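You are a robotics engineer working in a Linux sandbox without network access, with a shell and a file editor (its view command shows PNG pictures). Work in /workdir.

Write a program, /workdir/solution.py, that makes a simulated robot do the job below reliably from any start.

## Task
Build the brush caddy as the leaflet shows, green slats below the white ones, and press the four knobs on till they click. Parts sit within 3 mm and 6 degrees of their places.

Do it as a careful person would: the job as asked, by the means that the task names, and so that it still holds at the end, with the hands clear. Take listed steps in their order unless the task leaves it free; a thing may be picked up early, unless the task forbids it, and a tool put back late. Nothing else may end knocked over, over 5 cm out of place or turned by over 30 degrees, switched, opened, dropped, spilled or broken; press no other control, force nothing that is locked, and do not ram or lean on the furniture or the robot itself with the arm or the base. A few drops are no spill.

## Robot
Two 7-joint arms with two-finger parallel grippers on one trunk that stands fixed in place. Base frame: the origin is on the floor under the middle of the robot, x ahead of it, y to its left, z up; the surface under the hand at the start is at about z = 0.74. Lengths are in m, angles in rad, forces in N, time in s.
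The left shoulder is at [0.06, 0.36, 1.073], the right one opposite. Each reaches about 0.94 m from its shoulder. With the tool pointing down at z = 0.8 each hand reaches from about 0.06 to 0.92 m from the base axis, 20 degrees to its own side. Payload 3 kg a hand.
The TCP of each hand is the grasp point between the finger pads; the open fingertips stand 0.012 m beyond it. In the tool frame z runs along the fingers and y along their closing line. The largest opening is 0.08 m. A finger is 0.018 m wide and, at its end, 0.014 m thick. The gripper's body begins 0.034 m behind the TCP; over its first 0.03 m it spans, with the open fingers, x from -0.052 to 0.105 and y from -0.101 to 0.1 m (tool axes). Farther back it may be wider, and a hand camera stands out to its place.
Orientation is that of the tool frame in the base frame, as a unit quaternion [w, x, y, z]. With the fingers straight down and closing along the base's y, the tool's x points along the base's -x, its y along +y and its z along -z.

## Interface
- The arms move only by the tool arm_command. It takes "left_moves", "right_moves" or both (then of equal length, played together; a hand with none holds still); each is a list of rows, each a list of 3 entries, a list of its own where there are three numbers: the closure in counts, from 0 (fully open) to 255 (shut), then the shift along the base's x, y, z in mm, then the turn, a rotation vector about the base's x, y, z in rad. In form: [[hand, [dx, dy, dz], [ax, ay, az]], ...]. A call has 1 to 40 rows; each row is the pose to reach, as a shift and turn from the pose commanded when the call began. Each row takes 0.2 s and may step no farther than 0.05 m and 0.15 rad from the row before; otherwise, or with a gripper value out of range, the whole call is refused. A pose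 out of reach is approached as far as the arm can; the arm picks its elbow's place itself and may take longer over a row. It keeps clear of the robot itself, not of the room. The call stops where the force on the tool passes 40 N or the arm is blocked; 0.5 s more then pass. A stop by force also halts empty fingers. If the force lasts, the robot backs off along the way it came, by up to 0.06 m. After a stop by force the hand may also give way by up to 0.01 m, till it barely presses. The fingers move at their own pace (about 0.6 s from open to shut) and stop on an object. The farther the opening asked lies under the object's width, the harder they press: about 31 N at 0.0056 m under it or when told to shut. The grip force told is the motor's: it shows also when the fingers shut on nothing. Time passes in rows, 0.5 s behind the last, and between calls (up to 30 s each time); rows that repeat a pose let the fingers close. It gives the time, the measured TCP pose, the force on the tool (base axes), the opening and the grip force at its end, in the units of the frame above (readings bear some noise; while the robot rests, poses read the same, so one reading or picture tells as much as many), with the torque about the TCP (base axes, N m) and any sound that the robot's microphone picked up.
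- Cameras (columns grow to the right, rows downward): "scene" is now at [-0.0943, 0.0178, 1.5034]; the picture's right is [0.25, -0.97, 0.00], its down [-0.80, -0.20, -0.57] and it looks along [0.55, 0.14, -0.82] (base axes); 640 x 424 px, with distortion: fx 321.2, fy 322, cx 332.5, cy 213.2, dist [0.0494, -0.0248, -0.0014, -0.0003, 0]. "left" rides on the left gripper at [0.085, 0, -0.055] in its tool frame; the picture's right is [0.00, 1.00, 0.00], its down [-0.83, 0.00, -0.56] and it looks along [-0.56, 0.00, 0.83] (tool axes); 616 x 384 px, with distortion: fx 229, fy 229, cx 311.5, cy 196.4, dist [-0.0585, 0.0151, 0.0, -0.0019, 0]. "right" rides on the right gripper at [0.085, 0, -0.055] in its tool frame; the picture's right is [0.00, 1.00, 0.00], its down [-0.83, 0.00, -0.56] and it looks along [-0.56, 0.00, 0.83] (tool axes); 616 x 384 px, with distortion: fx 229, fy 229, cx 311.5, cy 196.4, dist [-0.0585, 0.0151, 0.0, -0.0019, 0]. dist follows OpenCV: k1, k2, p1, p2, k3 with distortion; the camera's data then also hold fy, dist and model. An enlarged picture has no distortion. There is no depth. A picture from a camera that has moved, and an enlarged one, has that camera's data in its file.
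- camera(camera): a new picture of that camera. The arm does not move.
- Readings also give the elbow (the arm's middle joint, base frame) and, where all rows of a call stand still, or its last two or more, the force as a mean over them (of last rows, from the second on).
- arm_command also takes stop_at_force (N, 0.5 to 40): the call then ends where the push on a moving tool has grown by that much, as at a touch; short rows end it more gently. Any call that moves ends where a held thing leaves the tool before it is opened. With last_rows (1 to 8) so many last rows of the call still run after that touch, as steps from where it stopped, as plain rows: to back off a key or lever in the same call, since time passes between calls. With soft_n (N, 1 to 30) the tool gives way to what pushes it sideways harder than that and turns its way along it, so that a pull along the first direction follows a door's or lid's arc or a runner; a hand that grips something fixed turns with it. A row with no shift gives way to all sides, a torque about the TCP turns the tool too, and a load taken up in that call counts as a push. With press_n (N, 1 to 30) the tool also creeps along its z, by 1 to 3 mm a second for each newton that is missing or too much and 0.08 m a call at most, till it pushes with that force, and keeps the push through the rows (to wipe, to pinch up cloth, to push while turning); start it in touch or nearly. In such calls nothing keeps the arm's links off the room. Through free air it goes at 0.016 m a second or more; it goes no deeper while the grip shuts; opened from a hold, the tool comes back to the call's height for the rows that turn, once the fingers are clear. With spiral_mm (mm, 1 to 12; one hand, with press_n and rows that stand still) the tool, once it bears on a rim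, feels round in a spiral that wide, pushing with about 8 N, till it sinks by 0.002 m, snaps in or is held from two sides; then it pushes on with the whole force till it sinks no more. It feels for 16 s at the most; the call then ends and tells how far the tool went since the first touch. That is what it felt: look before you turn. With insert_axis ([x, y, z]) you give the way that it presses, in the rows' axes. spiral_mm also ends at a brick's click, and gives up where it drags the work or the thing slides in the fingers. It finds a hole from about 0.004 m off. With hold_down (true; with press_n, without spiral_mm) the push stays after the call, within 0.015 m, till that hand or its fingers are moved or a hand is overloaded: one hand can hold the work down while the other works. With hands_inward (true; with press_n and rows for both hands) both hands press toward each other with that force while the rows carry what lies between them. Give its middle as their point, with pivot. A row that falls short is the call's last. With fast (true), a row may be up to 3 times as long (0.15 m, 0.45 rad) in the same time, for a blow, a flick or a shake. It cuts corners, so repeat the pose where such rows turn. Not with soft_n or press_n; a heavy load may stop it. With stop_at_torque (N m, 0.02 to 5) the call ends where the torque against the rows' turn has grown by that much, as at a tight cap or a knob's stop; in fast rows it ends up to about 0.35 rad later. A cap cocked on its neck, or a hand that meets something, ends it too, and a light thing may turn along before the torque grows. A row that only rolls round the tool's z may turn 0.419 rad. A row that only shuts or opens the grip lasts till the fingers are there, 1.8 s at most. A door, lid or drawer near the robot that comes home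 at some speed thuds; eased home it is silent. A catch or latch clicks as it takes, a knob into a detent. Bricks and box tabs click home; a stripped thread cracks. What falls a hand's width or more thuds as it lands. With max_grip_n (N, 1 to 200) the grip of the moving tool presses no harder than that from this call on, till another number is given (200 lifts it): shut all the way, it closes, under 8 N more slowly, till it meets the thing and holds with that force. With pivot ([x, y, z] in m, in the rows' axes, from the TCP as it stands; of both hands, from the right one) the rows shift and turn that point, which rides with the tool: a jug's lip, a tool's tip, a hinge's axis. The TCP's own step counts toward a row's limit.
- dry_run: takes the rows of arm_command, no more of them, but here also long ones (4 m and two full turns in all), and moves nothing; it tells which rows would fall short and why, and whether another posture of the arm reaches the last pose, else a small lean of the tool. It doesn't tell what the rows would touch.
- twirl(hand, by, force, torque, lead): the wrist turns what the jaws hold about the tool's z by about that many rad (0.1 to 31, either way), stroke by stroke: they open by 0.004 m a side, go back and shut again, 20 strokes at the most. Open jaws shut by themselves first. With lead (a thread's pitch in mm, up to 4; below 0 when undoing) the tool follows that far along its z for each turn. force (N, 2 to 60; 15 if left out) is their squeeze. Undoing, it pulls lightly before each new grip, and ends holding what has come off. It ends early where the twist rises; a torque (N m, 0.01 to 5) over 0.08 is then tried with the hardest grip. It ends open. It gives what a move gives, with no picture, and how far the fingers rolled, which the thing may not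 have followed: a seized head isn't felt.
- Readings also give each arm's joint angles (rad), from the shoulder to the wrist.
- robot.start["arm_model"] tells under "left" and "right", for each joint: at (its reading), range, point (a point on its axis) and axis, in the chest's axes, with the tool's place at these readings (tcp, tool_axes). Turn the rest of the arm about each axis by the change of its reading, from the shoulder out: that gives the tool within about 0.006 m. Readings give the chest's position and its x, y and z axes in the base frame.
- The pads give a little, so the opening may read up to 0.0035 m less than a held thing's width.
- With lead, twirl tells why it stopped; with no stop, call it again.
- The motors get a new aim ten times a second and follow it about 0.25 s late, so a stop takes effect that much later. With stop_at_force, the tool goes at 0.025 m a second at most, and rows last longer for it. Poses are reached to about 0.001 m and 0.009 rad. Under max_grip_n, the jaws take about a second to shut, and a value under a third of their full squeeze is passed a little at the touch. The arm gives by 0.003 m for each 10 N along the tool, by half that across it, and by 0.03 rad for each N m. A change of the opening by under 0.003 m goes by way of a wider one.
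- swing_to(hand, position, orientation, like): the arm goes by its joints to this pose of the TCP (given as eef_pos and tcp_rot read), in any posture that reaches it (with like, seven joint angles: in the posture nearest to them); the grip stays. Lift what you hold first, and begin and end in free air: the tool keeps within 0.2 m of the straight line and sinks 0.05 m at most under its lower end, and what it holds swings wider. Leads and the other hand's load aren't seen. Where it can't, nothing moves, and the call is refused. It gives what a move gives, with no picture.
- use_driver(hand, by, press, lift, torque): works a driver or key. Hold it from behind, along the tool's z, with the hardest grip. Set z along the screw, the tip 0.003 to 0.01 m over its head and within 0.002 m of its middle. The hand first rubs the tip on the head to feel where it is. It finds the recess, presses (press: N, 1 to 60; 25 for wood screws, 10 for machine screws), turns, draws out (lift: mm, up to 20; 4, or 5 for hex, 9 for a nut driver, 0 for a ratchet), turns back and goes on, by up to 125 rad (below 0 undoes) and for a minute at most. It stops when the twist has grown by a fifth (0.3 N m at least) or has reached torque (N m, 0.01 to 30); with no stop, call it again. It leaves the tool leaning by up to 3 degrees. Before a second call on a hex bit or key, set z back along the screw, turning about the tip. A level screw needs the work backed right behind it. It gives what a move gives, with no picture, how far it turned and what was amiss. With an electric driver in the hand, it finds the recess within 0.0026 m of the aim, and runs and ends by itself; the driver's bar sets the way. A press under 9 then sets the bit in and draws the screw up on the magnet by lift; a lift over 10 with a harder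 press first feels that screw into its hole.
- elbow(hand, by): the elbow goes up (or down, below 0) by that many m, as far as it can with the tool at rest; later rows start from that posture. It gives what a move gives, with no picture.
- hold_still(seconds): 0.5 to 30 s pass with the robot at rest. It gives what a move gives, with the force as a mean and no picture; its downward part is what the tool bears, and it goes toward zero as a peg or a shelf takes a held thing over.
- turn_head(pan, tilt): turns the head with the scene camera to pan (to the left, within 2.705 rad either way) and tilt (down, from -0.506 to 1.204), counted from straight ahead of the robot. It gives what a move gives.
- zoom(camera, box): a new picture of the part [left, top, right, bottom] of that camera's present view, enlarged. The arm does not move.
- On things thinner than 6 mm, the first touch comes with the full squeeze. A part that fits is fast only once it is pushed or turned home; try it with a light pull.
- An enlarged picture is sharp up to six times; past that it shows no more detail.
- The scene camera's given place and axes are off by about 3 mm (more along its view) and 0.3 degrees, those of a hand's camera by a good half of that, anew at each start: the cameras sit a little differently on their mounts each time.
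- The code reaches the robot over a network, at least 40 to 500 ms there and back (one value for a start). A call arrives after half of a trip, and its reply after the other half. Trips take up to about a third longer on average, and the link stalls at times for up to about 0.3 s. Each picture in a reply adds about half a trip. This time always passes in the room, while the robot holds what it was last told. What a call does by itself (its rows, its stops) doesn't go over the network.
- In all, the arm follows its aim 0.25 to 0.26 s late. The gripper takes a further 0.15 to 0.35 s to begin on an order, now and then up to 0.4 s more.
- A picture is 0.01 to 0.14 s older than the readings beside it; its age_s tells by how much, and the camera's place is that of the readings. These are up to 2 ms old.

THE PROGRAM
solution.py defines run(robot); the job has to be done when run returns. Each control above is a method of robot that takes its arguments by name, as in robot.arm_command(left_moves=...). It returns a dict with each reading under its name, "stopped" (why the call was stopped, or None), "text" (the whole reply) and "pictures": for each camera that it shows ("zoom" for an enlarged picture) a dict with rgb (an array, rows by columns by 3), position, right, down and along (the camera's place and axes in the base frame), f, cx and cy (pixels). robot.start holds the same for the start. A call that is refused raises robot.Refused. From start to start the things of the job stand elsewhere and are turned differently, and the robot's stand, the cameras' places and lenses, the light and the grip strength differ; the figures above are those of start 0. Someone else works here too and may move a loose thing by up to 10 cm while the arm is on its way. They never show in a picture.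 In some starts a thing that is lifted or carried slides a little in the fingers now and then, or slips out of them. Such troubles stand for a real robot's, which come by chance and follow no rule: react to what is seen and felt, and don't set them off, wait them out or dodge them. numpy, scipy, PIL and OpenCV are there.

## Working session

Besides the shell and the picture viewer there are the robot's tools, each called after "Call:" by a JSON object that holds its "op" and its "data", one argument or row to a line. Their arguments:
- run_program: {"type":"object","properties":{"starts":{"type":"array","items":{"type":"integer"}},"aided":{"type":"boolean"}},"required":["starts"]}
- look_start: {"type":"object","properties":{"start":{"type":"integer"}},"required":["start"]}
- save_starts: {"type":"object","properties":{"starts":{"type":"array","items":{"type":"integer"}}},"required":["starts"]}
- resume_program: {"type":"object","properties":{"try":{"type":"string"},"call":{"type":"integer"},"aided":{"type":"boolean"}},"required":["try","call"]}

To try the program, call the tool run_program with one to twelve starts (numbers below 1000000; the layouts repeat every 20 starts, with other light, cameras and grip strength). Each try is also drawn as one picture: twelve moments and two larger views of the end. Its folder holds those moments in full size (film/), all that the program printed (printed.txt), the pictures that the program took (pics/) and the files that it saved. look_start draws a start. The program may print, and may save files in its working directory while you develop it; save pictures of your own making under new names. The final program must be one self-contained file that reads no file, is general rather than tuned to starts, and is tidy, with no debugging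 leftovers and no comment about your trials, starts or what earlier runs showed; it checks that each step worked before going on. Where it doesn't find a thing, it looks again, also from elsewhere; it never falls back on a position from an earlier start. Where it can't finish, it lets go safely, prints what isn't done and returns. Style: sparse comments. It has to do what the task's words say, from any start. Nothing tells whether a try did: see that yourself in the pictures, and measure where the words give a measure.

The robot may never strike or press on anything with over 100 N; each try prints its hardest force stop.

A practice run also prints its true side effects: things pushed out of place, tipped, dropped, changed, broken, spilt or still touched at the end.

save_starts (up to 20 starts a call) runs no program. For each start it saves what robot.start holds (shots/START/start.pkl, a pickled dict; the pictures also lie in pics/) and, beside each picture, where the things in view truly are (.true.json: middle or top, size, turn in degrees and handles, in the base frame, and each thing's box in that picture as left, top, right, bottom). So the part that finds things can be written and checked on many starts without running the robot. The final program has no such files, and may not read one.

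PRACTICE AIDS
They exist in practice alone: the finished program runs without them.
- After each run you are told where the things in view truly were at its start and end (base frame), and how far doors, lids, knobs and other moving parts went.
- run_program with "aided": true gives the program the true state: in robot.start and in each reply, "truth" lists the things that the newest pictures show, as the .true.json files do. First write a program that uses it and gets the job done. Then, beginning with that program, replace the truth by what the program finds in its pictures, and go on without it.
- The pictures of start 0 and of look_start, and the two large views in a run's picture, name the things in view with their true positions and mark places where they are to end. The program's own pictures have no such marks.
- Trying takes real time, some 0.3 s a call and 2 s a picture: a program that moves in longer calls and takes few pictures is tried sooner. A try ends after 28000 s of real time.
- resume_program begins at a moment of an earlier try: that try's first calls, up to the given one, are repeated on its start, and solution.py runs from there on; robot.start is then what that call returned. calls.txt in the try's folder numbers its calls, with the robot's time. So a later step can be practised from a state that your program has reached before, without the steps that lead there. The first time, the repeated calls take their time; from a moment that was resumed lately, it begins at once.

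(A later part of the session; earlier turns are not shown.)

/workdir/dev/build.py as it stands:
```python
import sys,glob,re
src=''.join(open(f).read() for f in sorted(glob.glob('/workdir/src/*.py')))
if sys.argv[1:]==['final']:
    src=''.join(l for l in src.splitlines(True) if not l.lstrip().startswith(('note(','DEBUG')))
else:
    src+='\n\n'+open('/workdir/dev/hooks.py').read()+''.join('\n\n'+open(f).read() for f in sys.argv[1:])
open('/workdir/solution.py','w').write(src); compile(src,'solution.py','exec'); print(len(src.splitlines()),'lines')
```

```bash
cd /workdir && sed -n 400,800p src/70_job.py; cat dev/x_drop.py dev/hooks.py dev/lg.sh
```

```text
        self.back_off(hand, 0.035, way)

    def open(self, hand, opening):
        self.back_off(hand)
        if counts(opening) != self.rig.closure[hand]:
            self.rig.jaws(hand, opening)

    def hover(self, hand, thing, grip, opening):
        """Brings the hand over a grip on a loose thing; tells whether that lies as the plan took it to."""
        planned = thing.T
        self.park(OTHER[hand])
        self.open(hand, opening)
        self.travel(hand, self.clear_of(hand, thing.T @ grip, 0.045))
        self.spot(hand, thing)
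        far, angle = apart(planned, thing.T)
        return far < 3 * MM and angle < 6 * DEG

    def pick(self, hand, thing, grip, width):
        if not self.hover(hand, thing, grip, width + 2 * SPARE):
            return
        if not self.ease(hand, thing.T @ grip):
            raise Trouble(f"something is in the way at the {thing}")
        planned = thing.T
        self.spot(hand, thing, 0.005)
        if apart(planned, thing.T)[1] > 10 * DEG:
            return self.back_off(hand, 0.045)
        if apart(self.rig.pose(hand), thing.T @ grip)[0] > 1.2 * MM:
            self.ease(hand, thing.T @ grip)
        self.close_on(hand, thing, grip, width)
        self.back_off(hand, 0.03)

    def drag(self, thing, part, legs):
        """Slides a part over the table with the fingertips on top of it."""
        for hand, touch, goal in legs:
            grip = inv(part) @ touch
            if not self.hover(hand, thing, grip, PRESSING):
                return
            for _ in range(7):
                rest = line(thing.T @ inv(part), goal, 5 * MM, 0.04)
                far, angle = apart(thing.T @ inv(part), goal)
                if far < 2.5 * MM and angle < 2 * DEG:
                    break
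                if not self.ease(hand, shifted(thing.T @ grip, 4 * MM * Z)):
                    raise Trouble(f"something is in the way at the {thing}")
                slope = np.ptp(np.sort(thing.hull().corners()[0, :, 2])[4:])
                if self.ease(hand, shifted(thing.T @ grip, -(4 * MM + slope) * Z), pace=1.5 * MM, guard=3):
                    raise Trouble(f"the {thing} is not under the fingers")
                start, path = thing.T, rest[:12] @ part @ inv(thing.T) @ self.rig.pose(hand)
                stopped = self.rig.follow(hand, path, press_n=3.5, insert_axis=[0, 0, -1])
                note("  stroke", len(path), stopped, self.rig.force(hand), delta(path[-1], self.rig.pose(hand)))
                self.ease(hand, shifted(self.rig.pose(hand), 0.012 * Z), guard=12)
                trail = line(start, rest[:12][-1] @ part, 4 * MM, 0.05)[::-1]
                views = [self.picture(hand, around([Thing(thing.shape, None, T) for T in trail], 0.01))]
                best_fit(views, thing, self.things, np.eye(3), np.array([0.01, 0.01, 0, 0, 0, 0.3]),
                         [(T, (6, *WIDE), 0.005 * k) for k, T in enumerate(trail)])
                fit = settle_on(views, thing, self.things, TIGHT, 0.002)
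                note("  dragged", fit, delta(trail[0], thing.T))
                if stopped or fit < 0.35:
                    raise Trouble(f"the {thing} did not slide as it should")
            self.back_off(hand, 0.03)

    def set_down(self, hand, coming=()):
        """Puts the held part on a roomy place of the table."""
        thing, G = self.held[hand]
        shape, room = thing.shape, obstacles([*self.things, *coming], [thing])
        rests = np.array([turn(Z, yaw) @ rest @ S for rest, _ in shape.rests for yaw in range(0, 360, 30)
                          for S in shape.same[:1 if shape is KNOB else None]])
        rests = rests[(rests @ inv(G))[:, 2, 2] < -0.3]
        low, high = self.outline.min(0), self.outline.max(0)
        spots = np.stack(np.meshgrid(np.arange(low[0], high[0], 0.025), np.arange(low[1], high[1], 0.025), TABLE), -1).reshape(-1, 3)
        places = shifted(rests[:, None], spots[inward(self.outline, spots) > 0]).reshape(-1, 4, 4)
        places = places[inward(self.outline, apply(places, shape.tips)).min(1) > 0]
        cost = (tight(shape.hull.at(places).gap(room), 0.012, 0.03) + 3 * self.hazard(places[:, :3, 3])
                + np.linalg.norm(places[:, :2, 3] - thing.T[:2, 3], axis=1) * 8)
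        order, opening = np.argsort(cost)[:3000], self.rig.width(hand) + 0.01
        places, cost = places[order], cost[order]
        tools = places @ inv(G)
        tools = shifted(tools, np.maximum(TABLE + MM - fingers(opening).at(tools).lowest(), 0)[:, None] * Z)
        cost += tight(clearance(tools, opening, room), 4 * MM, 10 * MM)
        order = np.argsort(cost)[:600]
        cost = cost[order] + strain(self.arms[hand], tools[order], room)
        self.back_off(hand)
        for k in order[np.argsort(cost)[:min(10, (cost < NEVER / 2).sum())]]:
            above = self.clear_of(hand, tools[k], 0.03)
            if self.route(hand, above):
                note("SET DOWN", thing, places[k][:3, 3])
                self.travel(hand, above)
                self.ease(hand, shifted(tools[k], 4 * MM * Z))
                self.ease(hand, shifted(tools[k], -3 * MM * Z), pace=1.5 * MM, guard=3)
                thing.T = places[k]
                self.let_go(hand)
                return self.spot(hand, thing)
        self.ease(hand, shifted(self.rig.pose(hand), (TABLE - self.body(hand).at(self.rig.pose(hand)).lowest()) * Z), pace=2 * MM, guard=3)
        self.let_go(hand)
        self.lose(thing)
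        raise Trouble(f"there was no good place to put the {thing} down")

    def hand_over(self, giver, grip, width):
        taker = OTHER[giver]
        thing, G = self.held[giver]
        cost, T = meeting(self.arms, thing.shape, {giver: inv(G)[None], taker: grip[None]}, self.unheld(), self.hazard)
        note("  meeting", cost, T[0, :3, 3])
        if cost[0] > NEVER / 2:
            raise Trouble(f"the hands cannot pass the {thing}")
        self.park(taker)
        self.travel(giver, T[0] @ inv(G))
        self.open(taker, width + 2 * SPARE)
        self.travel(taker, self.clear_of(taker, thing.T @ grip, 0.06, -(thing.T @ grip)[:3, 2]))
        for back in (0.03, 0):
            self.regauge([self.picture(h, around([thing], 0.01)) for h in HANDS], giver)
            goal = thing.T @ grip
            if gripper(width + 2 * SPARE).at(goal).gap(gripper(self.rig.width(giver) + 2 * SPARE).at(self.rig.pose(giver))) < 1 * MM:
                return self.back_off(taker, 0.01, -goal[:3, 2])
            if not self.ease(taker, goal @ frame([0, 0, -back]), goal[:3, 2]):
                self.back_off(taker, 0.01, -goal[:3, 2])
                raise Trouble(f"the hands touched while passing the {thing}")
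        try:
            self.close_on(taker, thing, grip, width)
        except Trouble:
            self.back_off(taker, 0.01, -goal[:3, 2])
            raise
        self.let_go(giver, -self.rig.pose(giver)[:3, 2])
        self.park(giver)

    def take_aim(self, hand, helped):
        """Measures the caddy and checks the held part, if need be also from the side with the other hand's camera."""
        thing, other, own = self.held[hand][0], OTHER[hand], self.picture(hand)
        self.track_caddy(own)
        if helped or self.gauge([own], hand)[1] > CLEARLY:
            across = bearing(self.rig.pose(hand)[:3, 1]) + 90 * (thing.shape is KNOB)
            points = np.concatenate([apply(thing.T, thing.shape.faces[::5, 0]), around([self.floor], 0.005)[:8]])
            side = self.glance(other, points, 0.27, [across, across + 180], 25, self.caddy() + [thing])
            if side:
                self.register(side)
            self.regauge([own, side] if side else [own], hand, thorough=bool(side))

    def wiggle(self, hand, slot, size):
        """Circles under light pressure, so that the part finds its way past a rim."""
        a = np.arange(8) * np.pi / 4
        loop = np.vstack([np.column_stack([np.cos(a), np.sin(a)]) * size, [0, 0]]) @ (self.floor.T @ slot.T)[:3, :2].T
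        self.carry(self.rig.follow(hand, shifted(self.rig.pose(hand), loop), press_n=3, insert_axis=[0, 0, -1]))

    def insert(self, hand, slot, short):
        """Lowers the part from over its slot; tells whether it went in."""
        thing, depth = self.held[hand][0], short or -2 * MM

        def height():
            return (thing.T - self.floor.T @ slot.T)[2, 3]

        def sink(to, pace, guard):
            return height() < to + MM or self.ease(hand, shifted(self.rig.pose(hand), (to - height()) * Z), Z, pace, guard)

        def clicked():
            return "snap" in self.rig.heard or "click" in self.rig.heard

        for size in [*WIGGLES, None]:
            if sink(max(slot.entry - 0.018, depth), 1.2 * MM, 3):
                sink(depth, 2.5 * MM, 4)
            note("  down", height() / MM, "of", short / MM, self.rig.force(hand), np.array(self.rig.read[f"{hand}_torque"]), self.rig.heard)
            if slot.shape is KNOB and height() < 6 * MM:
                sink(height() - 8 * MM, 1 * MM, 8 if clicked() else 22)
                note("  pressed", height() / MM, self.rig.force(hand), self.rig.heard)
            if clicked() if slot.shape is KNOB else height() < short + 3 * MM:
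                return True
            if size is not None:
                self.wiggle(hand, slot, size)
                note("  wiggled", height() / MM, self.rig.force(hand), self.rig.heard)
        return False

    def seat(self, hand, seating):
        slot, j = seating.slot, seating.grip_like(hand, 0)
        thing, planned = self.held[hand][0], seating.grips.T[j]
        self.held[hand], self.rig.heard = (thing, inv(planned)), ""

        def tool(above):
            return shifted(self.floor.T @ slot.T, (slot.entry + above) * Z) @ inv(self.held[hand][1])

        self.park(OTHER[hand])
        self.travel(hand, self.clear_of(hand, tool(0), 0.015))
        for again in (False, True):
            for above, helped in ((0.008, again or slot.shape is HANDLE), (0.003, False)):
                self.take_aim(hand, helped)
                far, angle = apart(planned, inv(self.held[hand][1]))
                if far > 3 * MM or angle > 4 * DEG:
                    return self.back_off(hand)
                self.ease(hand, tool(above), pace=2.5 * MM, guard=4, tip=apply(self.held[hand][1], slot.shape.foot[None])[0])
            note("  aimed", int(again), delta(tool(above), self.rig.pose(hand)))
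            if self.insert(hand, slot, seating.short[j]):
                slot.thing, thing.T = thing, self.floor.T @ slot.T
                self.let_go(hand)
                return self.check(hand, slot)
            self.back_off(hand, (tool(0.012) - self.rig.pose(hand))[2, 3])
        raise Trouble(f"the {thing} does not go in")

    def check(self, hand, slot):
        """Makes sure that the part has come to rest in its place; if not, it counts as loose again."""
        thing, views = slot.thing, [self.picture(hand)]
        self.track_caddy(views[0])
        if slot.shape is KNOB:
            return
        home, slot.thing = thing.T, None
        tries = [(shifted(home, up * Z), WIDE if up else TIGHT, 0.05 * (up > 0)) for up in np.arange(0, slot.slack + 0.006, 0.005)]
        outside = bearing(self.floor.T[:3, :3] @ -slot.T[:3, 3])
        for elevation in (None, 40, 70):
            if elevation and (view := self.glance(hand, around([thing], 0.03), 0.25, [outside, outside + 180], elevation, [thing])):
                self.register(view)
                views.append(view)
            share = best_fit(views, thing, self.things, np.eye(3), np.array([1, 1, 3, 10, 10, 30]) * MM, tries)
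            note("  seated", delta(home, thing.T), share)
            if share > SURE and slot.holds(thing, self.floor):
                slot.thing, thing.T = thing, home
                return
            fitted, thing.T = thing.T, home
        thing.T = fitted
        if share < SURE:
            self.lose(thing)
        raise Trouble(f"the {thing} did not settle in its place")


# ---------------------------------------------------------------- the job

class Job(Handler):
    def __init__(self, robot):
        super().__init__(robot)
        self.shunned, self.attempt = [], None

    def doubt(self, hand, tools):
        """An extra cost for poses like those at which this hand has failed."""
        likeness = [(np.abs(tools - T)[:, :3] * [1, 1, 1, 20]).sum((1, 2)) < 1.2 for h, T in self.shunned if h == hand]
        return 6 * sum(likeness)

    def seatings(self, grips, slots):
        return [Seating(self.arms, grips, slot, self.floor, self.unheld(), self.doubt) for slot in slots if slot.shape is grips.shape]

    def starts(self, parts, things):
        return [(t, hand, cost + self.doubt(hand, t.T @ GRIPS[t.shape].T))
                for t in parts for hand, cost in pick_costs(self.arms, t, things).items()]

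    def go_on(self, slots):
        """The next action with the part in hand."""
        (hand, (thing, G)), = self.held.items()
        grips = GRIPS[thing.shape].besides(inv(G))
        start = np.where(np.arange(len(grips.T)), NEVER, 0)
        slots = [slot for slot in slots if slot.colour == thing.colour and not self.strays()]
        plan = cheapest(self.arms, grips, [(thing, hand, start)], self.seatings(grips, slots), self.things)
        note(" ON", plan and (round(plan[0], 1), [h[0] + str(k) for h, k in plan[1]], (plan[3].slot.T[:3, 3] / MM).round()))
        if not plan:
            return self.set_down(hand)
        _, chain, _, seating = plan
        self.attempt = chain[-1][0], self.floor.T @ seating.slot.T @ grips.T[seating.grip_like(*chain[-1])]
        if len(chain) > 1:
            self.hand_over(hand, grips.T[chain[1][1]], grips.width[chain[1][1]])
        else:
            self.seat(hand, seating)

    def fetch(self, slots):
        """Takes the handiest part for one of the slots, or else makes one handy."""
        kinds = {slot.shape: [t for t in self.loose() if (t.shape, t.colour) == (slot.shape, slot.colour)] for slot in slots}
        seatings = {shape: self.seatings(GRIPS[shape], slots) for shape in kinds}
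        for shape, parts in kinds.items():
            plan = cheapest(self.arms, GRIPS[shape], self.starts(parts, self.things), seatings[shape], self.things)
            if plan:
                note("PLAN", plan[2], plan[2].centre(), plan[0], [h[0] + str(k) for h, k in plan[1]])
                return self.take(plan[2], *plan[1][0])
        for thing in itertools.chain(*kinds.values()):
            if self.slide(thing, lambda t, things: cheapest(self.arms, GRIPS[t.shape], self.starts([t], things), seatings[t.shape], things)):
                return
        for thing in [*itertools.chain(*kinds.values()), *(t for t in self.loose() if any(covers(t, part) for parts in kinds.values() for part in parts))]:
            if self.shift(thing):
                return
        raise Trouble(f"there is no way to take a {slots[0]}")

    def take(self, thing, hand, k):
        grips = GRIPS[thing.shape]
        self.attempt = hand, thing.T @ grips.T[k]
        self.pick(hand, thing, grips.T[k], grips.width[k])

    def slide(self, thing, good, coming=()):
        """Drags a part to a place that is good, if there is one."""
        others = [t for t in [*self.things, *coming] if t is not thing]
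        if thing.shape is KNOB:
            return False
        slide = Slide(self.arms, thing, self.things, self.outline, coming)
        found = slide.search(lambda T: good(Thing(thing.shape, thing.colour, T), others))
        note("DRAG", thing, thing.centre(), found and (found[0], [(h, L[:2, 3]) for h, _, L in found[1]]))
        if found:
            self.drag(thing, slide.part, found[1])
        return bool(found)

    def effort(self, thing, things):
        return min(cost.min() for _, _, cost in self.starts([thing], things))

    def shift(self, thing, coming=()):
        """Takes a part by any grip, or else drags it to where it can be taken; tells whether either is possible."""
        _, hand, cost = min(self.starts([thing], self.things), key=lambda start: start[2].min())
        note("SHIFT", thing, thing.centre(), cost.min())
        if cost.min() > NEVER / 2:
            return self.slide(thing, lambda t, things: self.effort(t, things) < NEVER / 2, coming)
        self.take(thing, hand, cost.argmin())
        return True

    def clear_ground(self):
        """Moves those parts aside that the caddy's walls would put out of reach."""
        fixed = [t for t in self.things if t not in self.loose() or t.shape is HANDLE]
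        for thing in self.loose():
            before = itertools.takewhile(lambda step: all((s.shape, s.colour) != (thing.shape, thing.colour) for s in step), self.steps)
            coming = [Thing(s.shape, s.colour, self.floor.T @ s.T) for step in before for s in step]
            then = [t for t in fixed if t is not thing and all(t.shape is not c.shape for c in coming)] + coming
            if not coming or self.effort(thing, then) < NEVER / 2:
                continue
            if thing.shape is KNOB or not Slide(self.arms, thing, then, self.outline).search(lambda T: True):
                self.shift(thing, coming)
                for hand in list(self.held):
                    self.set_down(hand, coming)
        return True

    def strays(self):
        """Loose parts in or on the caddy."""
        space = Boxes.spans((-107, 107, -73, 73, 0, 200)).at(self.floor.T)
        return [t for t in self.loose() if t in self.unheld() and t.hull().gap(space) < -2 * MM]

    def retrieve(self, strays):
        """Gets a part out of the caddy; where slats bar the way, one of these is to come out first."""
        if not any(self.shift(t) for t in sorted(strays, key=lambda t: self.effort(t, self.things))):
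            filled = [[slot for slot in step if slot.thing] for step in self.steps]
            slats = [slot for slot in next(filter(None, filled[::-1]), []) if slot.shape in (LONG, SHORT)]
            if not slats:
                raise Trouble(f"the {strays[0]} lies in the caddy out of reach")
            min(slats, key=lambda slot: self.effort(strays[0], [t for t in self.things if t is not slot.thing])).thing = None
            note("UNDO")

    def recover(self):
        for hand in sorted(HANDS, key=lambda h: h in self.held):
            if hand in self.held:
                self.set_down(hand)
            self.park(hand)
        if self.floor:
            views = self.survey()
            self.find_caddy(views)
            self.review(views)

    def persist(self, action):
        """Repeats an action till it tells that it is done, taking stock after each trouble."""
        troubles, upset = 0, False
        for _ in range(40):
            try:
                if upset:
                    self.recover()
                upset, self.attempt = False, None
                if action():
                    return
            except Trouble as trouble:
                note("TROUBLE", trouble)
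                self.shunned += [self.attempt] if self.attempt else []
                troubles, upset, self.attempt = troubles + 1, True, None
                if troubles > 6:
                    raise
        raise Trouble("the work does not get on")

    def advance(self, count):
        """One action toward a caddy of that many parts; tells whether it has them."""
        if len(self.caddy()) >= count:
            return True
        if self.held:
            self.go_on(self.open_slots())
        elif strays := self.strays():
            self.retrieve(strays)
        else:
            self.fetch(self.open_slots())
        return len(self.caddy()) >= count

    def build(self):
        self.persist(self.prepare)
        self.persist(self.clear_ground)
        while self.open_slots():
            self.persist(functools.partial(self.advance, len(self.caddy()) + 1))

    def withdraw(self):
        for hand in list(self.held):
            with contextlib.suppress(Trouble):
                self.set_down(hand)
        for hand in HANDS * 2:
            with contextlib.suppress(Trouble):
                self.park(hand)


def run(robot):
    job = Job(robot)
    try:
        job.build()
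        note("DONE")
    except Trouble as trouble:
        note("GAVE UP", trouble)
        left = collections.Counter(str(slot) for step in job.steps for slot in step if not slot.thing)
        print(f"Stopped because {trouble}. Not fitted: " + ", ".join(f"{n} x {name}" for name, n in left.items()))
    job.withdraw()
# practice only: lets go of parts in mid-swing to exercise the recovery
_plain, _plan, _dice = Rig.swing, {}, []
_ODDS = lambda thing: 0.4 if thing.shape is KNOB else 0.2
def _dropping(self, hand, T, posture):
    job = _J[0]
    if not _dice:
        _dice.append(np.random.default_rng(int(abs(self.robot.start["pictures"]["left"]["position"][0]) * 1e6) + int(self.robot.start["pictures"]["left"]["rgb"].sum())))
    if hand in job.held and not any(getattr(_J, "x", [])):
        thing, rng = job.held[hand][0], _dice[0]
        if id(thing) not in _plan:
            _plan[id(thing)] = [thing, rng.integers(0, 3) if rng.random() < _ODDS(thing) and not hasattr(thing, "again") and len(job.caddy()) not in _plan else -1]
        _plan[id(thing)][1] -= 1
        if _plan[id(thing)][1] == -1:
            _plan[len(job.caddy())] = 1
            q = self.posture(hand); n = int((0.8 + 1.6 * np.abs(posture - q).max()) / 0.2) + 1
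            u = np.arange(1, n + 1) / n; u = (3 * u ** 2 - 2 * u ** 3)[:, None]
            path, start = self.arms[hand].forward(q + u * (posture - q))[0], self.pose(hand)
            cut = rng.integers(0, n - 1); path = path[:cut + 4]
            rows = [[255 if k < cut else counts(self.width(hand) + 0.012), ((P - start)[:3, 3] / MM).tolist(), rotvec(P[:3, :3] @ start[:3, :3].T).tolist()] for k, P in enumerate(path)]
            self.call("arm_command", **{f"{hand}_moves": rows}, fast=True)
            self.jaws(hand, 0)
            note("INJECT", thing, (self.pose(hand) @ job.held[hand][1])[:3, 3], "hazard", job.hazard(self.pose(hand)[:3, 3]), cut, n)
            return "the held thing left the tool"
    return _plain(self, hand, T, posture)
Rig.swing = _dropping
import pickle, time, traceback
np.set_printoptions(precision=2, suppress=True, linewidth=200, legacy="1.25")
_J = []
_N = dict(calls=0, pics=0)
def note(*a):
    f = lambda x: f"{x:.2f}" if isinstance(x, float) else str(x)
    with open('log.txt', 'a') as o:
        o.write(f"{_J[0].rig.read['clock']:7.1f} c{_N['calls']} p{_N['pics']} " + ' '.join(map(f, a)) + '\n')
def delta(A, B):
    D = inv(A) @ B
    return f"d{(D[:3, 3] / MM).round(1)} r{(rotvec(D[:3, :3]) / DEG).round(1)}"
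def state(job):
    idx = lambda t: job.things.index(t) if t in job.things else None
    return dict(things=[(t.shape.name, t.colour, t.T.copy()) for t in job.things], mounts=dict(job.rig.mounts), bias=dict(job.rig.bias),
                closure=dict(job.rig.closure), slots=[idx(s.thing) for st in job.steps for s in st], calls=_N['calls'],
                held={h: (idx(t), G) for h, (t, G) in job.held.items()},
                read={k: v for k, v in job.rig.read.items() if k not in ('pictures', 'truth')})
class _Spy:
    def __init__(s, robot):
        s.r, s.start, s.Refused = robot, robot.start, robot.Refused
    def __getattr__(s, k):
        def call(**kw):
            r = getattr(s.r, k)(**kw)
            _N['calls'] += 1
            if k == 'zoom':
                _N['pics'] += 1
                p = dict(r['pictures']['zoom']); p['rgb'] = cv2.imencode('.jpg', p['rgb'], [1, 95])[1]
                with open('shots.pkl', 'ab') as o:
                    pickle.dump(dict(state(_J[0]), pic=p, hand=kw['camera'], n=_N['pics']), o)
            elif r.get('stopped') or r.get('heard'):
                note('   >', k, {a: b for a, b in kw.items() if 'moves' not in a}, (r.get('stopped') or '')[11:75], '|', r.get('heard'), [r.get(h + '_wrist_force') for h in HANDS if h + '_moves' in kw])
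            with open('replies.txt', 'a') as o:
                o.write(f"#{_N['calls']} {k} {({a: (len(b) if 'moves' in a else b) for a, b in kw.items()})}\n{r['text']}\n")
            return r
        return call
_init = Job.__init__
def _spied(self, robot):
    _J[:] = [self]
    _init(self, _Spy(robot))
Job.__init__ = _spied
_run = run
def run(robot):
    try:
        _run(robot)
    except Exception:
        note("CRASH", traceback.format_exc()); print("CRASH", traceback.format_exc()[-300:])
#!/bin/bash
# dev/lg.sh RUN [pattern] : key events of a run's logs
for d in /workdir/runs/$1*; do echo "== $(basename $d)"; grep -E "${2:-TROUBLE|GAVE|CRASH|DONE|CLEAR|DRAG|SET DOWN|gone|found|missing|aimed [1-9]|thud|pressed}" $d/log.txt | cut -c1-${W:-170}; done
```

```bash
cd /workdir && python3 dev/build.py final && cp solution.py /tmp/solution_safe_v1.py && W=175 dev/lg.sh 020_start11 'INJECT|TROUBLE|GAVE|CRASH|DONE|SHIFT|UNDO|adopted|SET DOWN|doubtful|  found|DRAG|Error'
```

```text
2175 lines
== 020_start110
  599.8 c316 p71 TROUBLE the white long slat is not where it was
  657.1 c354 p82   found [array([0.58, 0.16, 0.77])] white long slat [0.58 0.16 0.77] [-0. -0.  1.] 0.67;
  723.9 c386 p88 TROUBLE the white long slat is not where it was
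  781.4 c423 p99   found [array([0.36, 0.21, 0.75])] white long slat [0.39 0.27 0.75] [-0.    1.   -0.07] 0.62;
  897.0 c482 p111 INJECT white short slat [ 0.69 -0.35  0.82] hazard 0.00 2 5
  897.0 c482 p111 TROUBLE the white short slat slipped out of the right hand
  909.5 c489 p113 TROUBLE the left hand has no free way
  965.1 c524 p124   found [array([ 0.69, -0.35,  0.82])] white short slat [ 0.69 -0.34  0.75] [-0.01  1.   -0.07] 0.79;
  965.1 c524 p124 CRASH Traceback (most recent call last):
IndexError: index 0 is out of bounds for axis 0 with size 0
== 020_start111
  314.7 c148 p36 TROUBLE the post slipped out of the left hand
  315.8 c149 p36 TROUBLE the left hand did not get through
  382.3 c185 p47   found [array([ 0.34, -0.31,  0.81])] post [ 0.34 -0.31  0.78] [-0.  0.  1.] 0.71;
  534.9 c253 p59 INJECT green long slat [0.38 0.34 0.95] hazard 0.03 2 7
  534.9 c253 p59 TROUBLE the green long slat slipped out of the right hand
  598.7 c290 p70   found [array([0.38, 0.34, 0.95])] green long slat [0.38 0.34 0.75] [ 0.    0.99 -0.11] 0.75;
  751.0 c364 p85 CRASH Traceback (most recent call last):
IndexError: index 0 is out of bounds for axis 0 with size 0
== 020_start112
  256.6 c142 p35 INJECT post [ 0.39 -0.1   0.91] hazard 0.00 4 8
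  256.6 c142 p35 TROUBLE the post slipped out of the right hand
  303.8 c177 p46   found [array([ 0.39, -0.1 ,  0.91])] post [ 0.43 -0.12  0.8 ] [-0.01 -0.    1.  ] 0.74;
  503.7 c287 p68 INJECT green short slat [0.35 0.06 0.97] hazard 0.00 10 18
  503.7 c287 p68 TROUBLE the green short slat slipped out of the left hand
  553.3 c323 p79   found [array([0.35, 0.06, 0.97])] green short slat [0.33 0.08 0.75] [-0.01  1.    0.02] 0.82;
  649.9 c376 p90 INJECT green short slat [ 0.48 -0.13  0.88] hazard 0.00 7 14
  649.9 c376 p90 TROUBLE the green short slat slipped out of the right hand
  659.4 c383 p92 TROUBLE the left hand has no free way
  710.6 c418 p103   found [array([ 0.48, -0.13,  0.88])] green short slat [ 0.48 -0.25  0.75] [ 0.    1.   -0.01] 0.72;
  917.8 c535 p127 TROUBLE the white short slat is not where it was
  967.0 c571 p138   found [array([ 0.43, -0.33,  0.75])] white short slat [ 0.51 -0.29  0.75] [-0.    1.   -0.02] 0.74;
 1041.3 c612 p148 DRAG white long slat [0.67 0.16 0.75] (9.332070688578455, [('left', array([0.74, 0.21]))])
 1268.4 c749 p175 DRAG top rail [0.44 0.1  0.75] (8.30976479109296, [('right', array([0.37, 0.1 ]))])
 1281.7 c756 p176 DRAG top rail [0.44 0.1  0.75] (8.285436785926885, [('right', array([0.37, 0.1 ]))])
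 1322.2 c785 p182 TROUBLE the top rail slipped out of the right hand
 1379.3 c822 p193   found [array([0.37, 0.1 , 0.82])] top rail [0.37 0.1  0.75] [-0.    0.09  1.  ] 0.79;
 1379.3 c822 p193 DRAG top rail [0.37 0.1  0.75] (4.9799999999999995, [('right', array([0.35, 0.1 ]))])
 1530.7 c916 p211 TROUBLE the knob is not where it was
 1585.8 c953 p222   found [array([ 0.64, -0.17,  0.75])] knob [ 0.64 -0.17  0.75] [-0.  0.  1.] 0.97;
 1728.5 c1038 p238 DONE
== 020_start113
   87.5 c52 p16   doubtful rack [0.46 0.4  0.75] 0.60
   87.5 c52 p16   found [] rack [0.46 0.4  0.75] [-0. -0.  1.] 0.58;
  197.2 c114 p30 INJECT post [ 0.41 -0.28  0.88] hazard 0.00 3 6
  197.2 c114 p30 TROUBLE the post slipped out of the right hand
  232.0 c140 p38   doubtful rack [0.46 0.4  0.75] 0.57
  248.0 c149 p41   found [array([ 0.41, -0.28,  0.88])] post [ 0.41 -0.28  0.78] [ 0.01 -0.   -1.  ] 0.84; rack [0.46 0.4  0.75] [-0. -0.  1.] 0.57;
  469.6 c271 p64 INJECT green short slat [ 0.44 -0.2   0.84] hazard 0.00 4 6
  469.6 c271 p64 TROUBLE the green short slat slipped out of the right hand
  518.4 c306 p75   found [array([ 0.44, -0.2 ,  0.84])] green short slat [ 0.44 -0.2   0.75] [0.   1.   0.01] 0.81;
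  631.8 c363 p88 TROUBLE something is in the way at the green short slat
  643.0 c371 p90 TROUBLE the left hand has no free way
  793.1 c463 p111 INJECT white long slat [ 0.63 -0.01  0.92] hazard 0.00 1 11
  793.1 c463 p111 TROUBLE the white long slat slipped out of the left hand
  844.1 c499 p122   found [array([ 0.63, -0.01,  0.92])] white long slat [0.61 0.05 0.75] [-0.  1. -0.] 0.73;
  981.4 c578 p138 TROUBLE something is in the way at the white short slat
 1033.9 c611 p147 DRAG white long slat [0.61 0.05 0.75] (5.227197551196598, [('right', array([0.61, 0.05]))])
 1081.2 c641 p152 TROUBLE the white long slat did not slide as it should
 1242.8 c738 p175 INJECT white short slat [ 0.57 -0.07  0.95] hazard 0.00 3 18
 1242.8 c738 p175 TROUBLE the white short slat slipped out of the left hand
 1291.7 c773 p186   found [array([ 0.57, -0.07,  0.95])] white short slat [ 0.63 -0.07  0.75] [0. 1. 0.] 0.77;
 1313.9 c784 p188 TROUBLE the white short slat slipped out of the left hand
 1366.9 c820 p199   found [array([ 0.63, -0.07,  0.77])] white short slat [ 0.63 -0.07  0.75] [ 0.01  1.   -0.02] 0.73;
 1672.1 c995 p238 TROUBLE the knob is not where it was
 1724.3 c1032 p249   found [array([ 0.56, -0.23,  0.75])] knob [ 0.56 -0.24  0.75] [-0.  0.  1.] 0.75;
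 1741.7 c1039 p251 TROUBLE the knob is not where it was
 1795.8 c1076 p262   found [array([ 0.52, -0.38,  0.75])] knob [ 0.53 -0.38  0.75] [-0.  0.  1.] 0.85;
 1813.2 c1083 p264 TROUBLE the knob is not where it was
 1865.3 c1120 p275   found [array([ 0.56, -0.23,  0.75])] knob [ 0.56 -0.24  0.75] [-0.  0.  1.] 0.74;
 1882.7 c1127 p277 TROUBLE the knob is not where it was
 1937.5 c1164 p288   found [array([ 0.52, -0.38,  0.75])] knob [ 0.53 -0.38  0.75] [-0.  0.  1.] 0.72;
 1956.5 c1175 p290 INJECT knob [ 0.62 -0.02  0.87] hazard 0.00 3 12
 1956.5 c1175 p290 TROUBLE the knob slipped out of the right hand
 1969.5 c1183 p292 TROUBLE the left hand has no free way
 2019.6 c1218 p303   found [array([ 0.62, -0.02,  0.87])] knob [0.66 0.05 0.75] [-0.  0.  1.] 0.76;
 2038.5 c1227 p305 TROUBLE the knob is not where it was
 2038.5 c1227 p305 GAVE UP the knob is not where it was
```

```bash
cd /workdir && grep -E "spot" runs/020_start110/log.txt | tail -12; echo; grep -E "spot knob" runs/020_start11[23]/log.txt | cut -c1-150; cat dev/tl.py dev/show2.py
```

```text
  430.9 c225 p51   spot green short slat 0.75 0.78 d[-1.7  0.   0. ] r[-0.   0.5 -0. ]
  517.7 c272 p61   spot green short slat 0.94 0.94 d[ 0.6  0.  -1.1] r[ 0.   0.2 -0. ]
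  523.5 c275 p62   spot green short slat 0.74 0.77 d[-0.3  0.  -0. ] r[ 0. -0. -0.]
  595.4 c313 p70   spot white long slat 0.90 0.92 d[0.2 1.1 0. ] r[ 0. -0.  0.]
  599.8 c316 p71   spot white long slat 0.98 0.00 d[-0.   0.2  0. ] r[-0.  0.  0.]
  677.0 c360 p83   spot white long slat 0.97 0.97 d[0.4 1.7 0. ] r[-0.  -0.   0.1]
  681.5 c363 p84   spot white long slat 0.96 0.72 d[-0.2  0.1 -0. ] r[ 0.   0.  -0.1]
  723.9 c386 p88   spot white long slat 0.31 0.19 d[ 1.6  0.  -1.8] r[ 0.  -0.4  0. ]
  796.1 c427 p100   spot white short slat 0.82 0.78 d[1.5 0.  0.4] r[ 0.  -0.1 -0. ]
  800.7 c430 p101   spot white short slat 0.59 0.46 d[-2.7  0.   0.3] r[-0.   0.7 -0. ]
  884.5 c475 p110   spot white short slat 0.78 0.78 d[ 0.4  0.  -1.6] r[-0.  -0.3  0. ]
  889.0 c478 p111   spot white short slat 0.73 0.78 d[0.2 0.  0. ] r[ 0.  -0.1  0. ]

runs/020_start112/log.txt: 1487.7 c887 p205   spot knob 0.98 0.88 d[-0.1  0.6 -0. ] r[ 0.  0. -0.]
runs/020_start112/log.txt: 1491.9 c890 p206   spot knob 0.82 0.18 d[ 0.5 -0.2  0. ] r[-0. -0. -0.]
runs/020_start112/log.txt: 1526.5 c913 p210   spot knob 0.98 0.90 d[-0.2 -0.1  0. ] r[-0.  0.  0.]
runs/020_start112/log.txt: 1530.7 c916 p211   spot knob 0.74 0.05 d[ 0.1 -0.6 -0. ] r[-0. -0.  0.]
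runs/020_start112/log.txt: 1597.3 c956 p223   spot knob 0.98 0.90 d[-0.7  0.6 -0. ] r[ 0.  0. -0.]
runs/020_start112/log.txt: 1601.5 c959 p224   spot knob 0.93 0.47 d[ 0.   0.3 -0. ] r[ 0. -0.  0.]
runs/020_start112/log.txt: 1634.8 c980 p228   spot knob 0.98 0.89 d[-1.2  0.9 -0. ] r[0. 0. 0.]
runs/020_start112/log.txt: 1639.0 c983 p229   spot knob 0.98 0.44 d[0.1 0.2 0. ] r[ 0. -0. -0.]
runs/020_start112/log.txt: 1676.8 c1006 p233   spot knob 0.98 0.91 d[2.4 0.7 0. ] r[ 0. -0. -0.]
runs/020_start112/log.txt: 1681.0 c1009 p234   spot knob 0.79 0.56 d[0.4 1.2 0. ] r[ 0. -0. -0.]
runs/020_start113/log.txt: 1632.6 c968 p232   spot knob 0.98 0.91 d[-2.8  0.8 -0. ] r[ 0.  0. -0.]
runs/020_start113/log.txt: 1636.7 c971 p233   spot knob 0.98 0.34 d[-0.9 -0.1  0. ] r[-0.  0. -0.]
runs/020_start113/log.txt: 1668.0 c992 p237   spot knob 0.94 0.72 d[-1.7  0.4  0. ] r[ 0.  0. -0.]
runs/020_start113/log.txt: 1672.1 c995 p238   spot knob 0.79 0.01 d[-0.1 -0.7  0. ] r[-0.  0. -0.]
runs/020_start113/log.txt: 1737.6 c1036 p250   spot knob 0.98 0.70 d[-2.6  0.7 -0. ] r[ 0.  0. -0.]
runs/020_start113/log.txt: 1741.7 c1039 p251   spot knob 0.74 0.02 d[-0.4 -1.2  0. ] r[-0.  0. -0.]
runs/020_start113/log.txt: 1809.1 c1080 p263   spot knob 0.98 0.27 d[-1.2  0.3 -0. ] r[ 0.  0. -0.]
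runs/020_start113/log.txt: 1813.2 c1083 p264   spot knob 0.57 0.00 d[-1.  -0.3  0. ] r[-0.  0.  0.]
runs/020_start113/log.txt: 1878.6 c1124 p276   spot knob 0.96 0.48 d[-1.5 -0.3 -0. ] r[-0.  0. -0.]
runs/020_start113/log.txt: 1882.7 c1127 p277   spot knob 0.61 0.00 d[ 0.9 -1.6  0. ] r[-0. -0. -0.]
runs/020_start113/log.txt: 1944.8 c1167 p289   spot knob 0.98 0.90 d[-1.8  1.4 -0. ] r[0. 0. 0.]
runs/020_start113/log.txt: 1948.9 c1170 p290   spot knob 0.98 0.14 d[-0.2  0.2 -0. ] r[ 0.  0. -0.]
runs/020_start113/log.txt: 2034.3 c1224 p304   spot knob 0.98 0.73 d[-1.4  1.1  0. ] r[0. 0. 0.]
runs/020_start113/log.txt: 2038.5 c1227 p305   spot knob 0.85 0.04 d[0.6 0.3 0. ] r[ 0. -0. -0.]
import glob,pickle,sys,time
for f in sorted(glob.glob('/workdir/src/[1-6]*.py')): exec(compile(open(f).read(),f,'exec'))
np.set_printoptions(precision=2,suppress=True,linewidth=200)
def qpose(rd,h):
    q=rd[h+'_tcp_rot']; return frame(rd[h+'_eef_pos'],Rotation.from_quat(q[1:]+q[:1]).as_matrix())
def loadviews(D):
    mounts={c:np.eye(4) for c in ('left','right','scene')}; out=[]
    for v in D['views']:
        h=v['hand']; rd=v['read']; o=OTHER[h]
        scr=Boxes.join([Boxes.join([WRIST,fingers(rd[h+'_grip_width']).grown(1.5*MM)]).at(qpose(rd,h)) , gripper(rd[o+'_grip_width']).at(qpose(rd,o))])
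        V=View(v['pic'],h,mounts,scr); V.tag=v['tag']; out.append(V)
    return out,mounts
def truththings(tr):
    out=[]
    for t in tr:
        n=t['name']; c=np.array(t['centre']); R=turn(Z,t['yaw'])
        sh={'caddy floor':FLOOR,'grooved post':POST,'long slat':LONG,'short slat':SHORT,'handle board':HANDLE,'top rail':RAIL}[n]
        if sh is RAIL: R=R@turn(Z,90)
        if t['tilt']>45: R=R@turn(X,90)
        T=shifted(R,c-R[:3,:3]@sh.middle)
        out.append(Thing(sh,'wood' if sh in(FLOOR,POST,HANDLE) else 'green',T))
    return out
def draw(view,things,which=None,scale=1,crop=None):
    im=cv2.resize(np.clip(view.image,0,255).astype(np.uint8),None,fx=scale,fy=scale,interpolation=cv2.INTER_CUBIC)
    for t in (which or things):
        P,D,out,ol=view.edges(t,hulls(things,[t]))
        for (u,v),o in zip(view.project(P)[0],ol):
            cv2.circle(im,(int(((u+.5)*scale-.5)*16),int(((v+.5)*scale-.5)*16)),12,(255,0,0) if o else (0,200,255),-1,cv2.LINE_AA,4)
    return im
def save(name,ims,cols=2):
    h=max(i.shape[0] for i in ims); w=max(i.shape[1] for i in ims)
    W=np.zeros((h*((len(ims)+cols-1)//cols),w*cols,3),np.uint8)
    for k,i in enumerate(ims): W[k//cols*h:k//cols*h+i.shape[0],k%cols*w:k%cols*w+i.shape[1]]=i
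    cv2.imwrite('/workdir/pics/'+name+'.png',W[:,:,::-1])
def classim(v):
    c=v.colours; return (np.clip(c['green'][...,None]*[0,255,0]+c['wood'][...,None]*[255,120,0]+c['white'][...,None]*[255,255,255],0,255)).astype(np.uint8)
def dims(pairs,ncoef=None):
    # least-squares offset of each model face (folded by sign) from edge misses. pairs: (view, thing, things)
    rows=[];keys={}
    for v,t,th in pairs:
        m=v.match(t,hulls(th,[t]),1.0*MM)
        if not m: continue
        L=apply(inv(t.T),m['P']); g=m['pull']@t.T[:3,:3]; E=t.shape.edges
        idx=np.linalg.norm(L[:,None]-E[None,:,0],axis=2).argmin(1)
        for i,j in enumerate(idx):
            if m['clear'][i]<.15 or not m['outline'][i]: continue
            r={}
            for n in E[j,2:]:
                k=int(abs(n).argmax()); c=E[j,0,k]*1000
                fold=t.shape is POST or (k==2 and t.shape in (FLOOR,HANDLE,RACK,HOLDER,LEAFLET))
                key=('xyz'[k],round(c if fold else abs(c),1)); r[keys.setdefault(key,len(keys))]=g[i,k]*(1 if fold else np.sign(c))
            rows.append((r,m['miss'][i]*1000))
    A=np.zeros((len(rows),len(keys)));b=np.array([r[1] for r in rows])
    for i,(r,_) in enumerate(rows):
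        for k,x in r.items(): A[i,k]=x
    w=np.ones(len(b))
    for it in range(10):
        x=np.linalg.solve(A.T*w@A+.5*np.eye(len(keys)),A.T@(w*b)); w=1/(1+((b-A@x)/.25)**2)
    return ' '.join(f'{k[0]}{k[1]}:{x[i]:+.2f}({(A[:,i]**2).sum():.0f})' for k,i in sorted(keys.items()))
def rec(s): return pickle.load(open([f for f in sorted(glob.glob(f'/workdir/runs/0*_start{s}/data.pkl')) if '011_' not in f][-1],'rb'))
SH={s.name:s for s in (FLOOR,POST,LONG,SHORT,HANDLE,RAIL,KNOB,RACK,HOLDER,LEAFLET)}
def load(s): return [Thing(SH[n],c,T) for n,c,T in pickle.load(open(f'/workdir/pics/things{s}.pkl','rb'))]
def armsof(s):
    class R: start=rec(s)['start']
    return Rig(R).arms
def topmap(things,label,S=330):
    im=np.full((int(.85*S),int(1.3*S),3),60,np.uint8)
    px=lambda P:np.column_stack([(0.65-P[:,1])*S,(1.0-P[:,0])*S]).astype(np.int32)
    col=dict(green=(60,200,90),white=(240,240,240),wood=(200,140,70),card=(120,120,200))
    for t in sorted(things,key=lambda t:t.shape not in (LEAFLET,RACK,HOLDER,FLOOR)):
        for b in t.hull().corners():
            c=col[t.colour]
            if t.shape in(RACK,HOLDER): c=(110,60,40)
            cv2.fillConvexPoly(im,cv2.convexHull(px(b)),c)
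    cv2.putText(im,label,(4,16),0,.55,(255,255,0),1); im[:,-1]=0; im[-1]=0
    return im
def shots(run):
    out={}
    with open(glob.glob(f'/workdir/runs/{run}*/shots.pkl')[0],'rb') as f:
        while 1:
            try: d=pickle.load(f); out[d['n']]=d
            except EOFError: return out
def restore(d):
    h=d['hand']; o=OTHER[h]; rd=d['read']; p=dict(d['pic']); p['rgb']=cv2.imdecode(p['rgb'],1)
    v=View(p,h,d['mounts'],None); tool=v.told@inv(CAMERA)
    v.screen=Boxes.join([Boxes.join([WRIST,fingers(rd[h+'_grip_width']).grown(1.5*MM)]).at(tool),gripper(rd[o+'_grip_width']).at(qpose(rd,o)@d['bias'][o])])
    things=[Thing(SH[n],c,T) for n,c,T in d['things']]; v.tool=tool
    for hh,(i,G) in d['held'].items(): things[i].T=(tool if hh==h else qpose(rd,hh)@d['bias'][hh])@G
    return v,things
def delta(A, B):
    D = inv(A) @ B
    return f"d{(D[:3, 3] / MM).round(1)} r{(rotvec(D[:3, :3]) / DEG).round(1)}"
def draw(view,things,which=None,scale=1):
    im=cv2.resize(np.clip(view.image,0,255).astype(np.uint8),None,fx=scale,fy=scale,interpolation=cv2.INTER_CUBIC)
    for t in (things if which is None else which):
        P,D,out,ol=view.edges(t,Boxes.join([x.shape.body.at(x.T) if x.shape is not LEAFLET else x.hull() for x in things if x is not t]))
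        for (u,v),o in zip(view.project(P)[0],ol):
            cv2.circle(im,(int(((u+.5)*scale-.5)*16),int(((v+.5)*scale-.5)*16)),14,(255,0,0) if o else (0,200,255),-1,cv2.LINE_AA,4)
    return im
def replies(run):
    out=[]
    for blk in open(glob.glob(f'/workdir/runs/{run}*/replies.txt')[0]).read().split('\n#'):
        L=blk.split('\n'); d={'head':L[0]}
        for l in L[1:]:
            if ': ' in l:
                k,v=l.split(': ',1)
                try: d[k]=eval(v)
                except Exception: d[k]=v
        out.append(d)
    return out
# python3 dev/show2.py scale cols RUN:n[r|c] ...   (r raw, c classes)
exec(open('/workdir/dev/tl.py').read())
ims=[]; C={}
for a in sys.argv[3:]:
    run,n=a.split(':'); S=C.setdefault(run,None) or C.__setitem__(run,shots(run)) or C[run]
    v,things=restore(S[int(n.rstrip('rc'))]); k=float(sys.argv[1])*616/v.size[0]
    im=cv2.resize(classim(v),None,fx=k,fy=k) if n[-1]=='c' else draw(v,things,[] if n[-1]=='r' else None,k)
    cv2.putText(im,a,(4,16),0,.5,(255,255,0),1); ims.append(im)
save('show',ims,int(sys.argv[2]))
```

```bash
cd /workdir && python3 dev/show2.py 0.8 2 020_start110:71 020_start110:88 020_start113:238 020_start113:251 020_start112:211 020_start113:305 && echo ok
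```

```text
ok
```

View /workdir/pics/show.png

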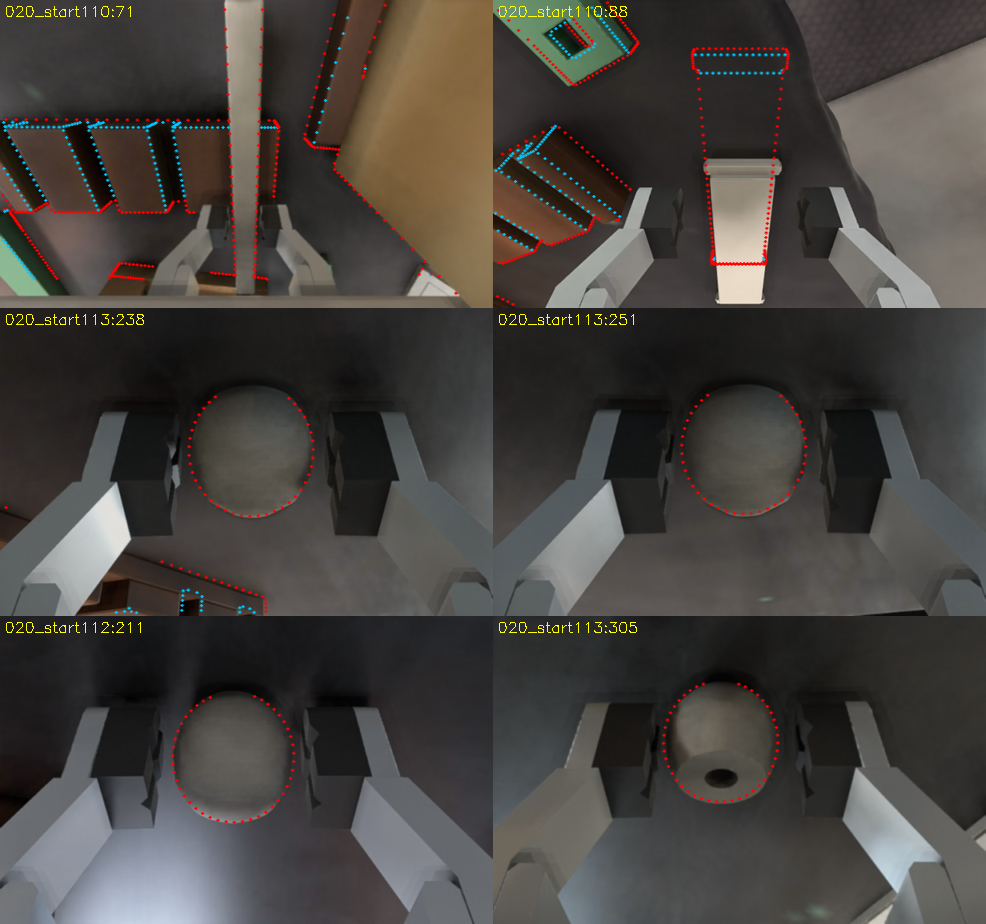

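```bash
cd /workdir && grep -B7 -A1 "in the way" runs/020_start113/log.txt | cut -c1-190; echo; grep -B6 -A1 "did not slide" runs/020_start113/log.txt | cut -c1-190; echo; grep -B6 -A3 "did not get through" runs/020_start111/log.txt | cut -c1-210; grep -B7 "top rail slipped" runs/020_start112/log.txt | cut -c1-200;  grep -B5 "1313.9.*TROUBLE" runs/020_start113/log.txt | cut -c1-200
```

```text
  619.7 c357 p87   register d[ 0.9  0.  -0.1] r[-0.1  0.   0.1]
  619.7 c357 p87   seated d[ 0.  -1.   0.2] r[-0.4 -0.   0.1] 0.88
  619.7 c357 p87 PLAN green short slat [ 0.36 -0.39  0.75] 18.66 ['r254', 'l429']
  626.1 c359 p87   swing right [ 0.37 -0.46  0.86] off 0.68 0.17 dq 0.32
  627.5 c360 p87   swing right [ 0.36 -0.42  0.8 ] off 0.65 0.17 dq 0.00
  628.5 c362 p88   spot green short slat 0.89 0.85 d[-1.   0.  -1.8] r[0.  0.5 0. ]
  628.5 c363 p88    > arm_command {'soft_n': 30, 'stop_at_force': 6} row 12 (right hand): the force on the tool passed its limit at 4 | None [[0.7, -0.5, -0.5]]
  631.8 c363 p88 TROUBLE something is in the way at the green short slat
  636.3 c365 p88   swing right [ 0.28 -0.56  1.12] off 1.58 0.19 dq 0.02
--
  965.7 c570 p137 PLAN white short slat [0.27 0.06 0.75] 13.74 ['l253', 'r3']
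  969.0 c571 p137   swing right [ 0.45 -0.05  1.1 ] off 0.99 0.22 dq 0.03
  972.0 c572 p137   swing right [ 0.28 -0.56  1.12] off 0.98 0.42 dq 0.02
  975.4 c574 p137   swing left [0.45 0.05 1.1 ] off 1.14 0.29 dq 0.03
  977.5 c575 p137   swing left [0.27 0.03 0.8 ] off 1.25 0.21 dq 0.05
  978.6 c577 p138   spot white short slat 0.89 0.84 d[-1.2  0.  -2.5] r[-0.   0.2  0. ]
  978.6 c578 p138    > arm_command {'soft_n': 30, 'stop_at_force': 6} row 11 (left hand): the force on the tool changed by as much as  | None [[-0.8, -0.7, 0.6]]
  981.4 c578 p138 TROUBLE something is in the way at the white short slat
  984.1 c580 p138   swing left [0.27 0.03 0.86] off 1.36 0.11 dq 0.06

 1066.3 c631 p150    > arm_command {'soft_n': 30, 'stop_at_force': 3} row 5 (right hand): the force on the tool changed by as much as  | None [[0.6, -0.7, 0.1]]
 1069.9 c632 p150   stroke 8 None [-0.1 -0.3  2.5] d[ 0.1  0.5 -0. ] r[ 0.1 -0.2  0.1]
 1072.3 c635 p151   dragged 0.39 d[-2.  -0.  -1.1] r[-0.  16.5 -0. ]
 1075.3 c637 p151    > arm_command {'soft_n': 30, 'stop_at_force': 3} row 4 (right hand): the force on the tool changed by as much as  | None [[-0.5, -0.6, 0.2]]
 1078.8 c638 p151   stroke 8 None [-0.2  0.5  2.6] d[ 0.4  0.3 -0.2] r[ 0.   0.1 -0. ]
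 1081.2 c641 p152   dragged 0.32 d[-1.7 -0.  -1.2] r[-0.  15.3 -0. ]
 1081.2 c641 p152 TROUBLE the white long slat did not slide as it should
 1085.4 c643 p152   swing right [ 0.45 -0.05  1.1 ] off 0.32 0.27 dq 0.01

  305.2 c143 p35   spot post 0.96 0.94 d[-0.6  0.8 -0. ] r[ 0. -0. -0.]
  310.3 c146 p36   spot post 0.95 0.92 d[0.6 0.1 0. ] r[0.  0.  0.2]
  312.4 c147 p36   closed 29.90 [-0.6 -0.7  0.4] d[-0.9 -0.  -0. ] r[-0.1 -0.3  0.2]
  314.7 c148 p36 TROUBLE the post slipped out of the left hand
  314.7 c149 p36    > swing_to {'hand': 'left', 'position': [0.45, 0.05, 1.1], 'orientation': [0.0, 0.8414709848078964, 0.5403023058681398, 0.0], 'like': [0.6719090982188823, -0.16921061717341085, 1.81978355704
  315.8 c149 p36   swing left [0.45 0.05 1.1 ] off 454.17 100.24 dq 1.21
  315.8 c149 p36 TROUBLE the left hand did not get through
  318.7 c150 p36   swing left [0.45 0.05 1.1 ] off 2.23 0.21 dq 0.05
  322.0 c151 p36   swing left [0.28 0.56 1.12] off 1.39 0.49 dq 0.02
  324.9 c152 p36   swing left [0.44 0.46 1.09] off 1.87 0.22 dq 0.00
 1304.7 c775 p180   dragged 0.91 d[-0.5  1.2  0. ] r[ 0.  0. -0.]
 1306.8 c776 p180 PLAN top rail [0.37 0.1  0.75] 2.92 ['r569']
 1310.5 c778 p180   swing right [0.37 0.06 0.82] off 1.33 0.15 dq 0.03
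 1311.6 c780 p181   spot top rail 0.99 0.99 d[0.2 0.5 0. ] r[-0.   0.   0.2]
 1317.0 c783 p182   spot top rail 0.99 0.97 d[-0.6  0.3  0. ] r[ 0. -0. -0.]
 1318.4 c784 p182   closed 28.80 [-0.1  0.3  0.4] d[-0.4 -0.   0.3] r[-0.  -0.2 -0.2]
 1318.4 c785 p182    > arm_command {'soft_n': 30, 'stop_at_force': 12} row 14 (right hand): the held thing left the tool; the commanded | None [[0.2, 0.2, 0.0]]
 1322.2 c785 p182 TROUBLE the top rail slipped out of the right hand
 1305.4 c777 p186   swing left [ 0.6  -0.06  0.8 ] off 1.46 0.29 dq 0.01
 1306.5 c779 p187   spot white short slat 0.78 0.70 d[ 0.6 -0.   2.6] r[-0.  -0.1 -0. ]
 1310.4 c782 p188   spot white short slat 0.82 0.15 d[ 0.   0.  -0.1] r[-0. -0. -0.]
 1312.0 c783 p188   closed 34.20 [-0.1 -0.8  0.4] d[-0.  -0.4  0.1] r[-0.1  0.1 -0.1]
 1312.0 c784 p188    > arm_command {'soft_n': 30, 'stop_at_force': 12} row 7 (left hand): the held thing left the tool; the commanded p | None [[-0.8, -0.3, -0.1]]
 1313.9 c784 p188 TROUBLE the white short slat slipped out of the left hand
```

```bash
cd /workdir && python3 dev/show2.py 0.8 2 020_start113:88 020_start113:138 020_start113:151 020_start113:152 && echo ok
```

```text
ok
```

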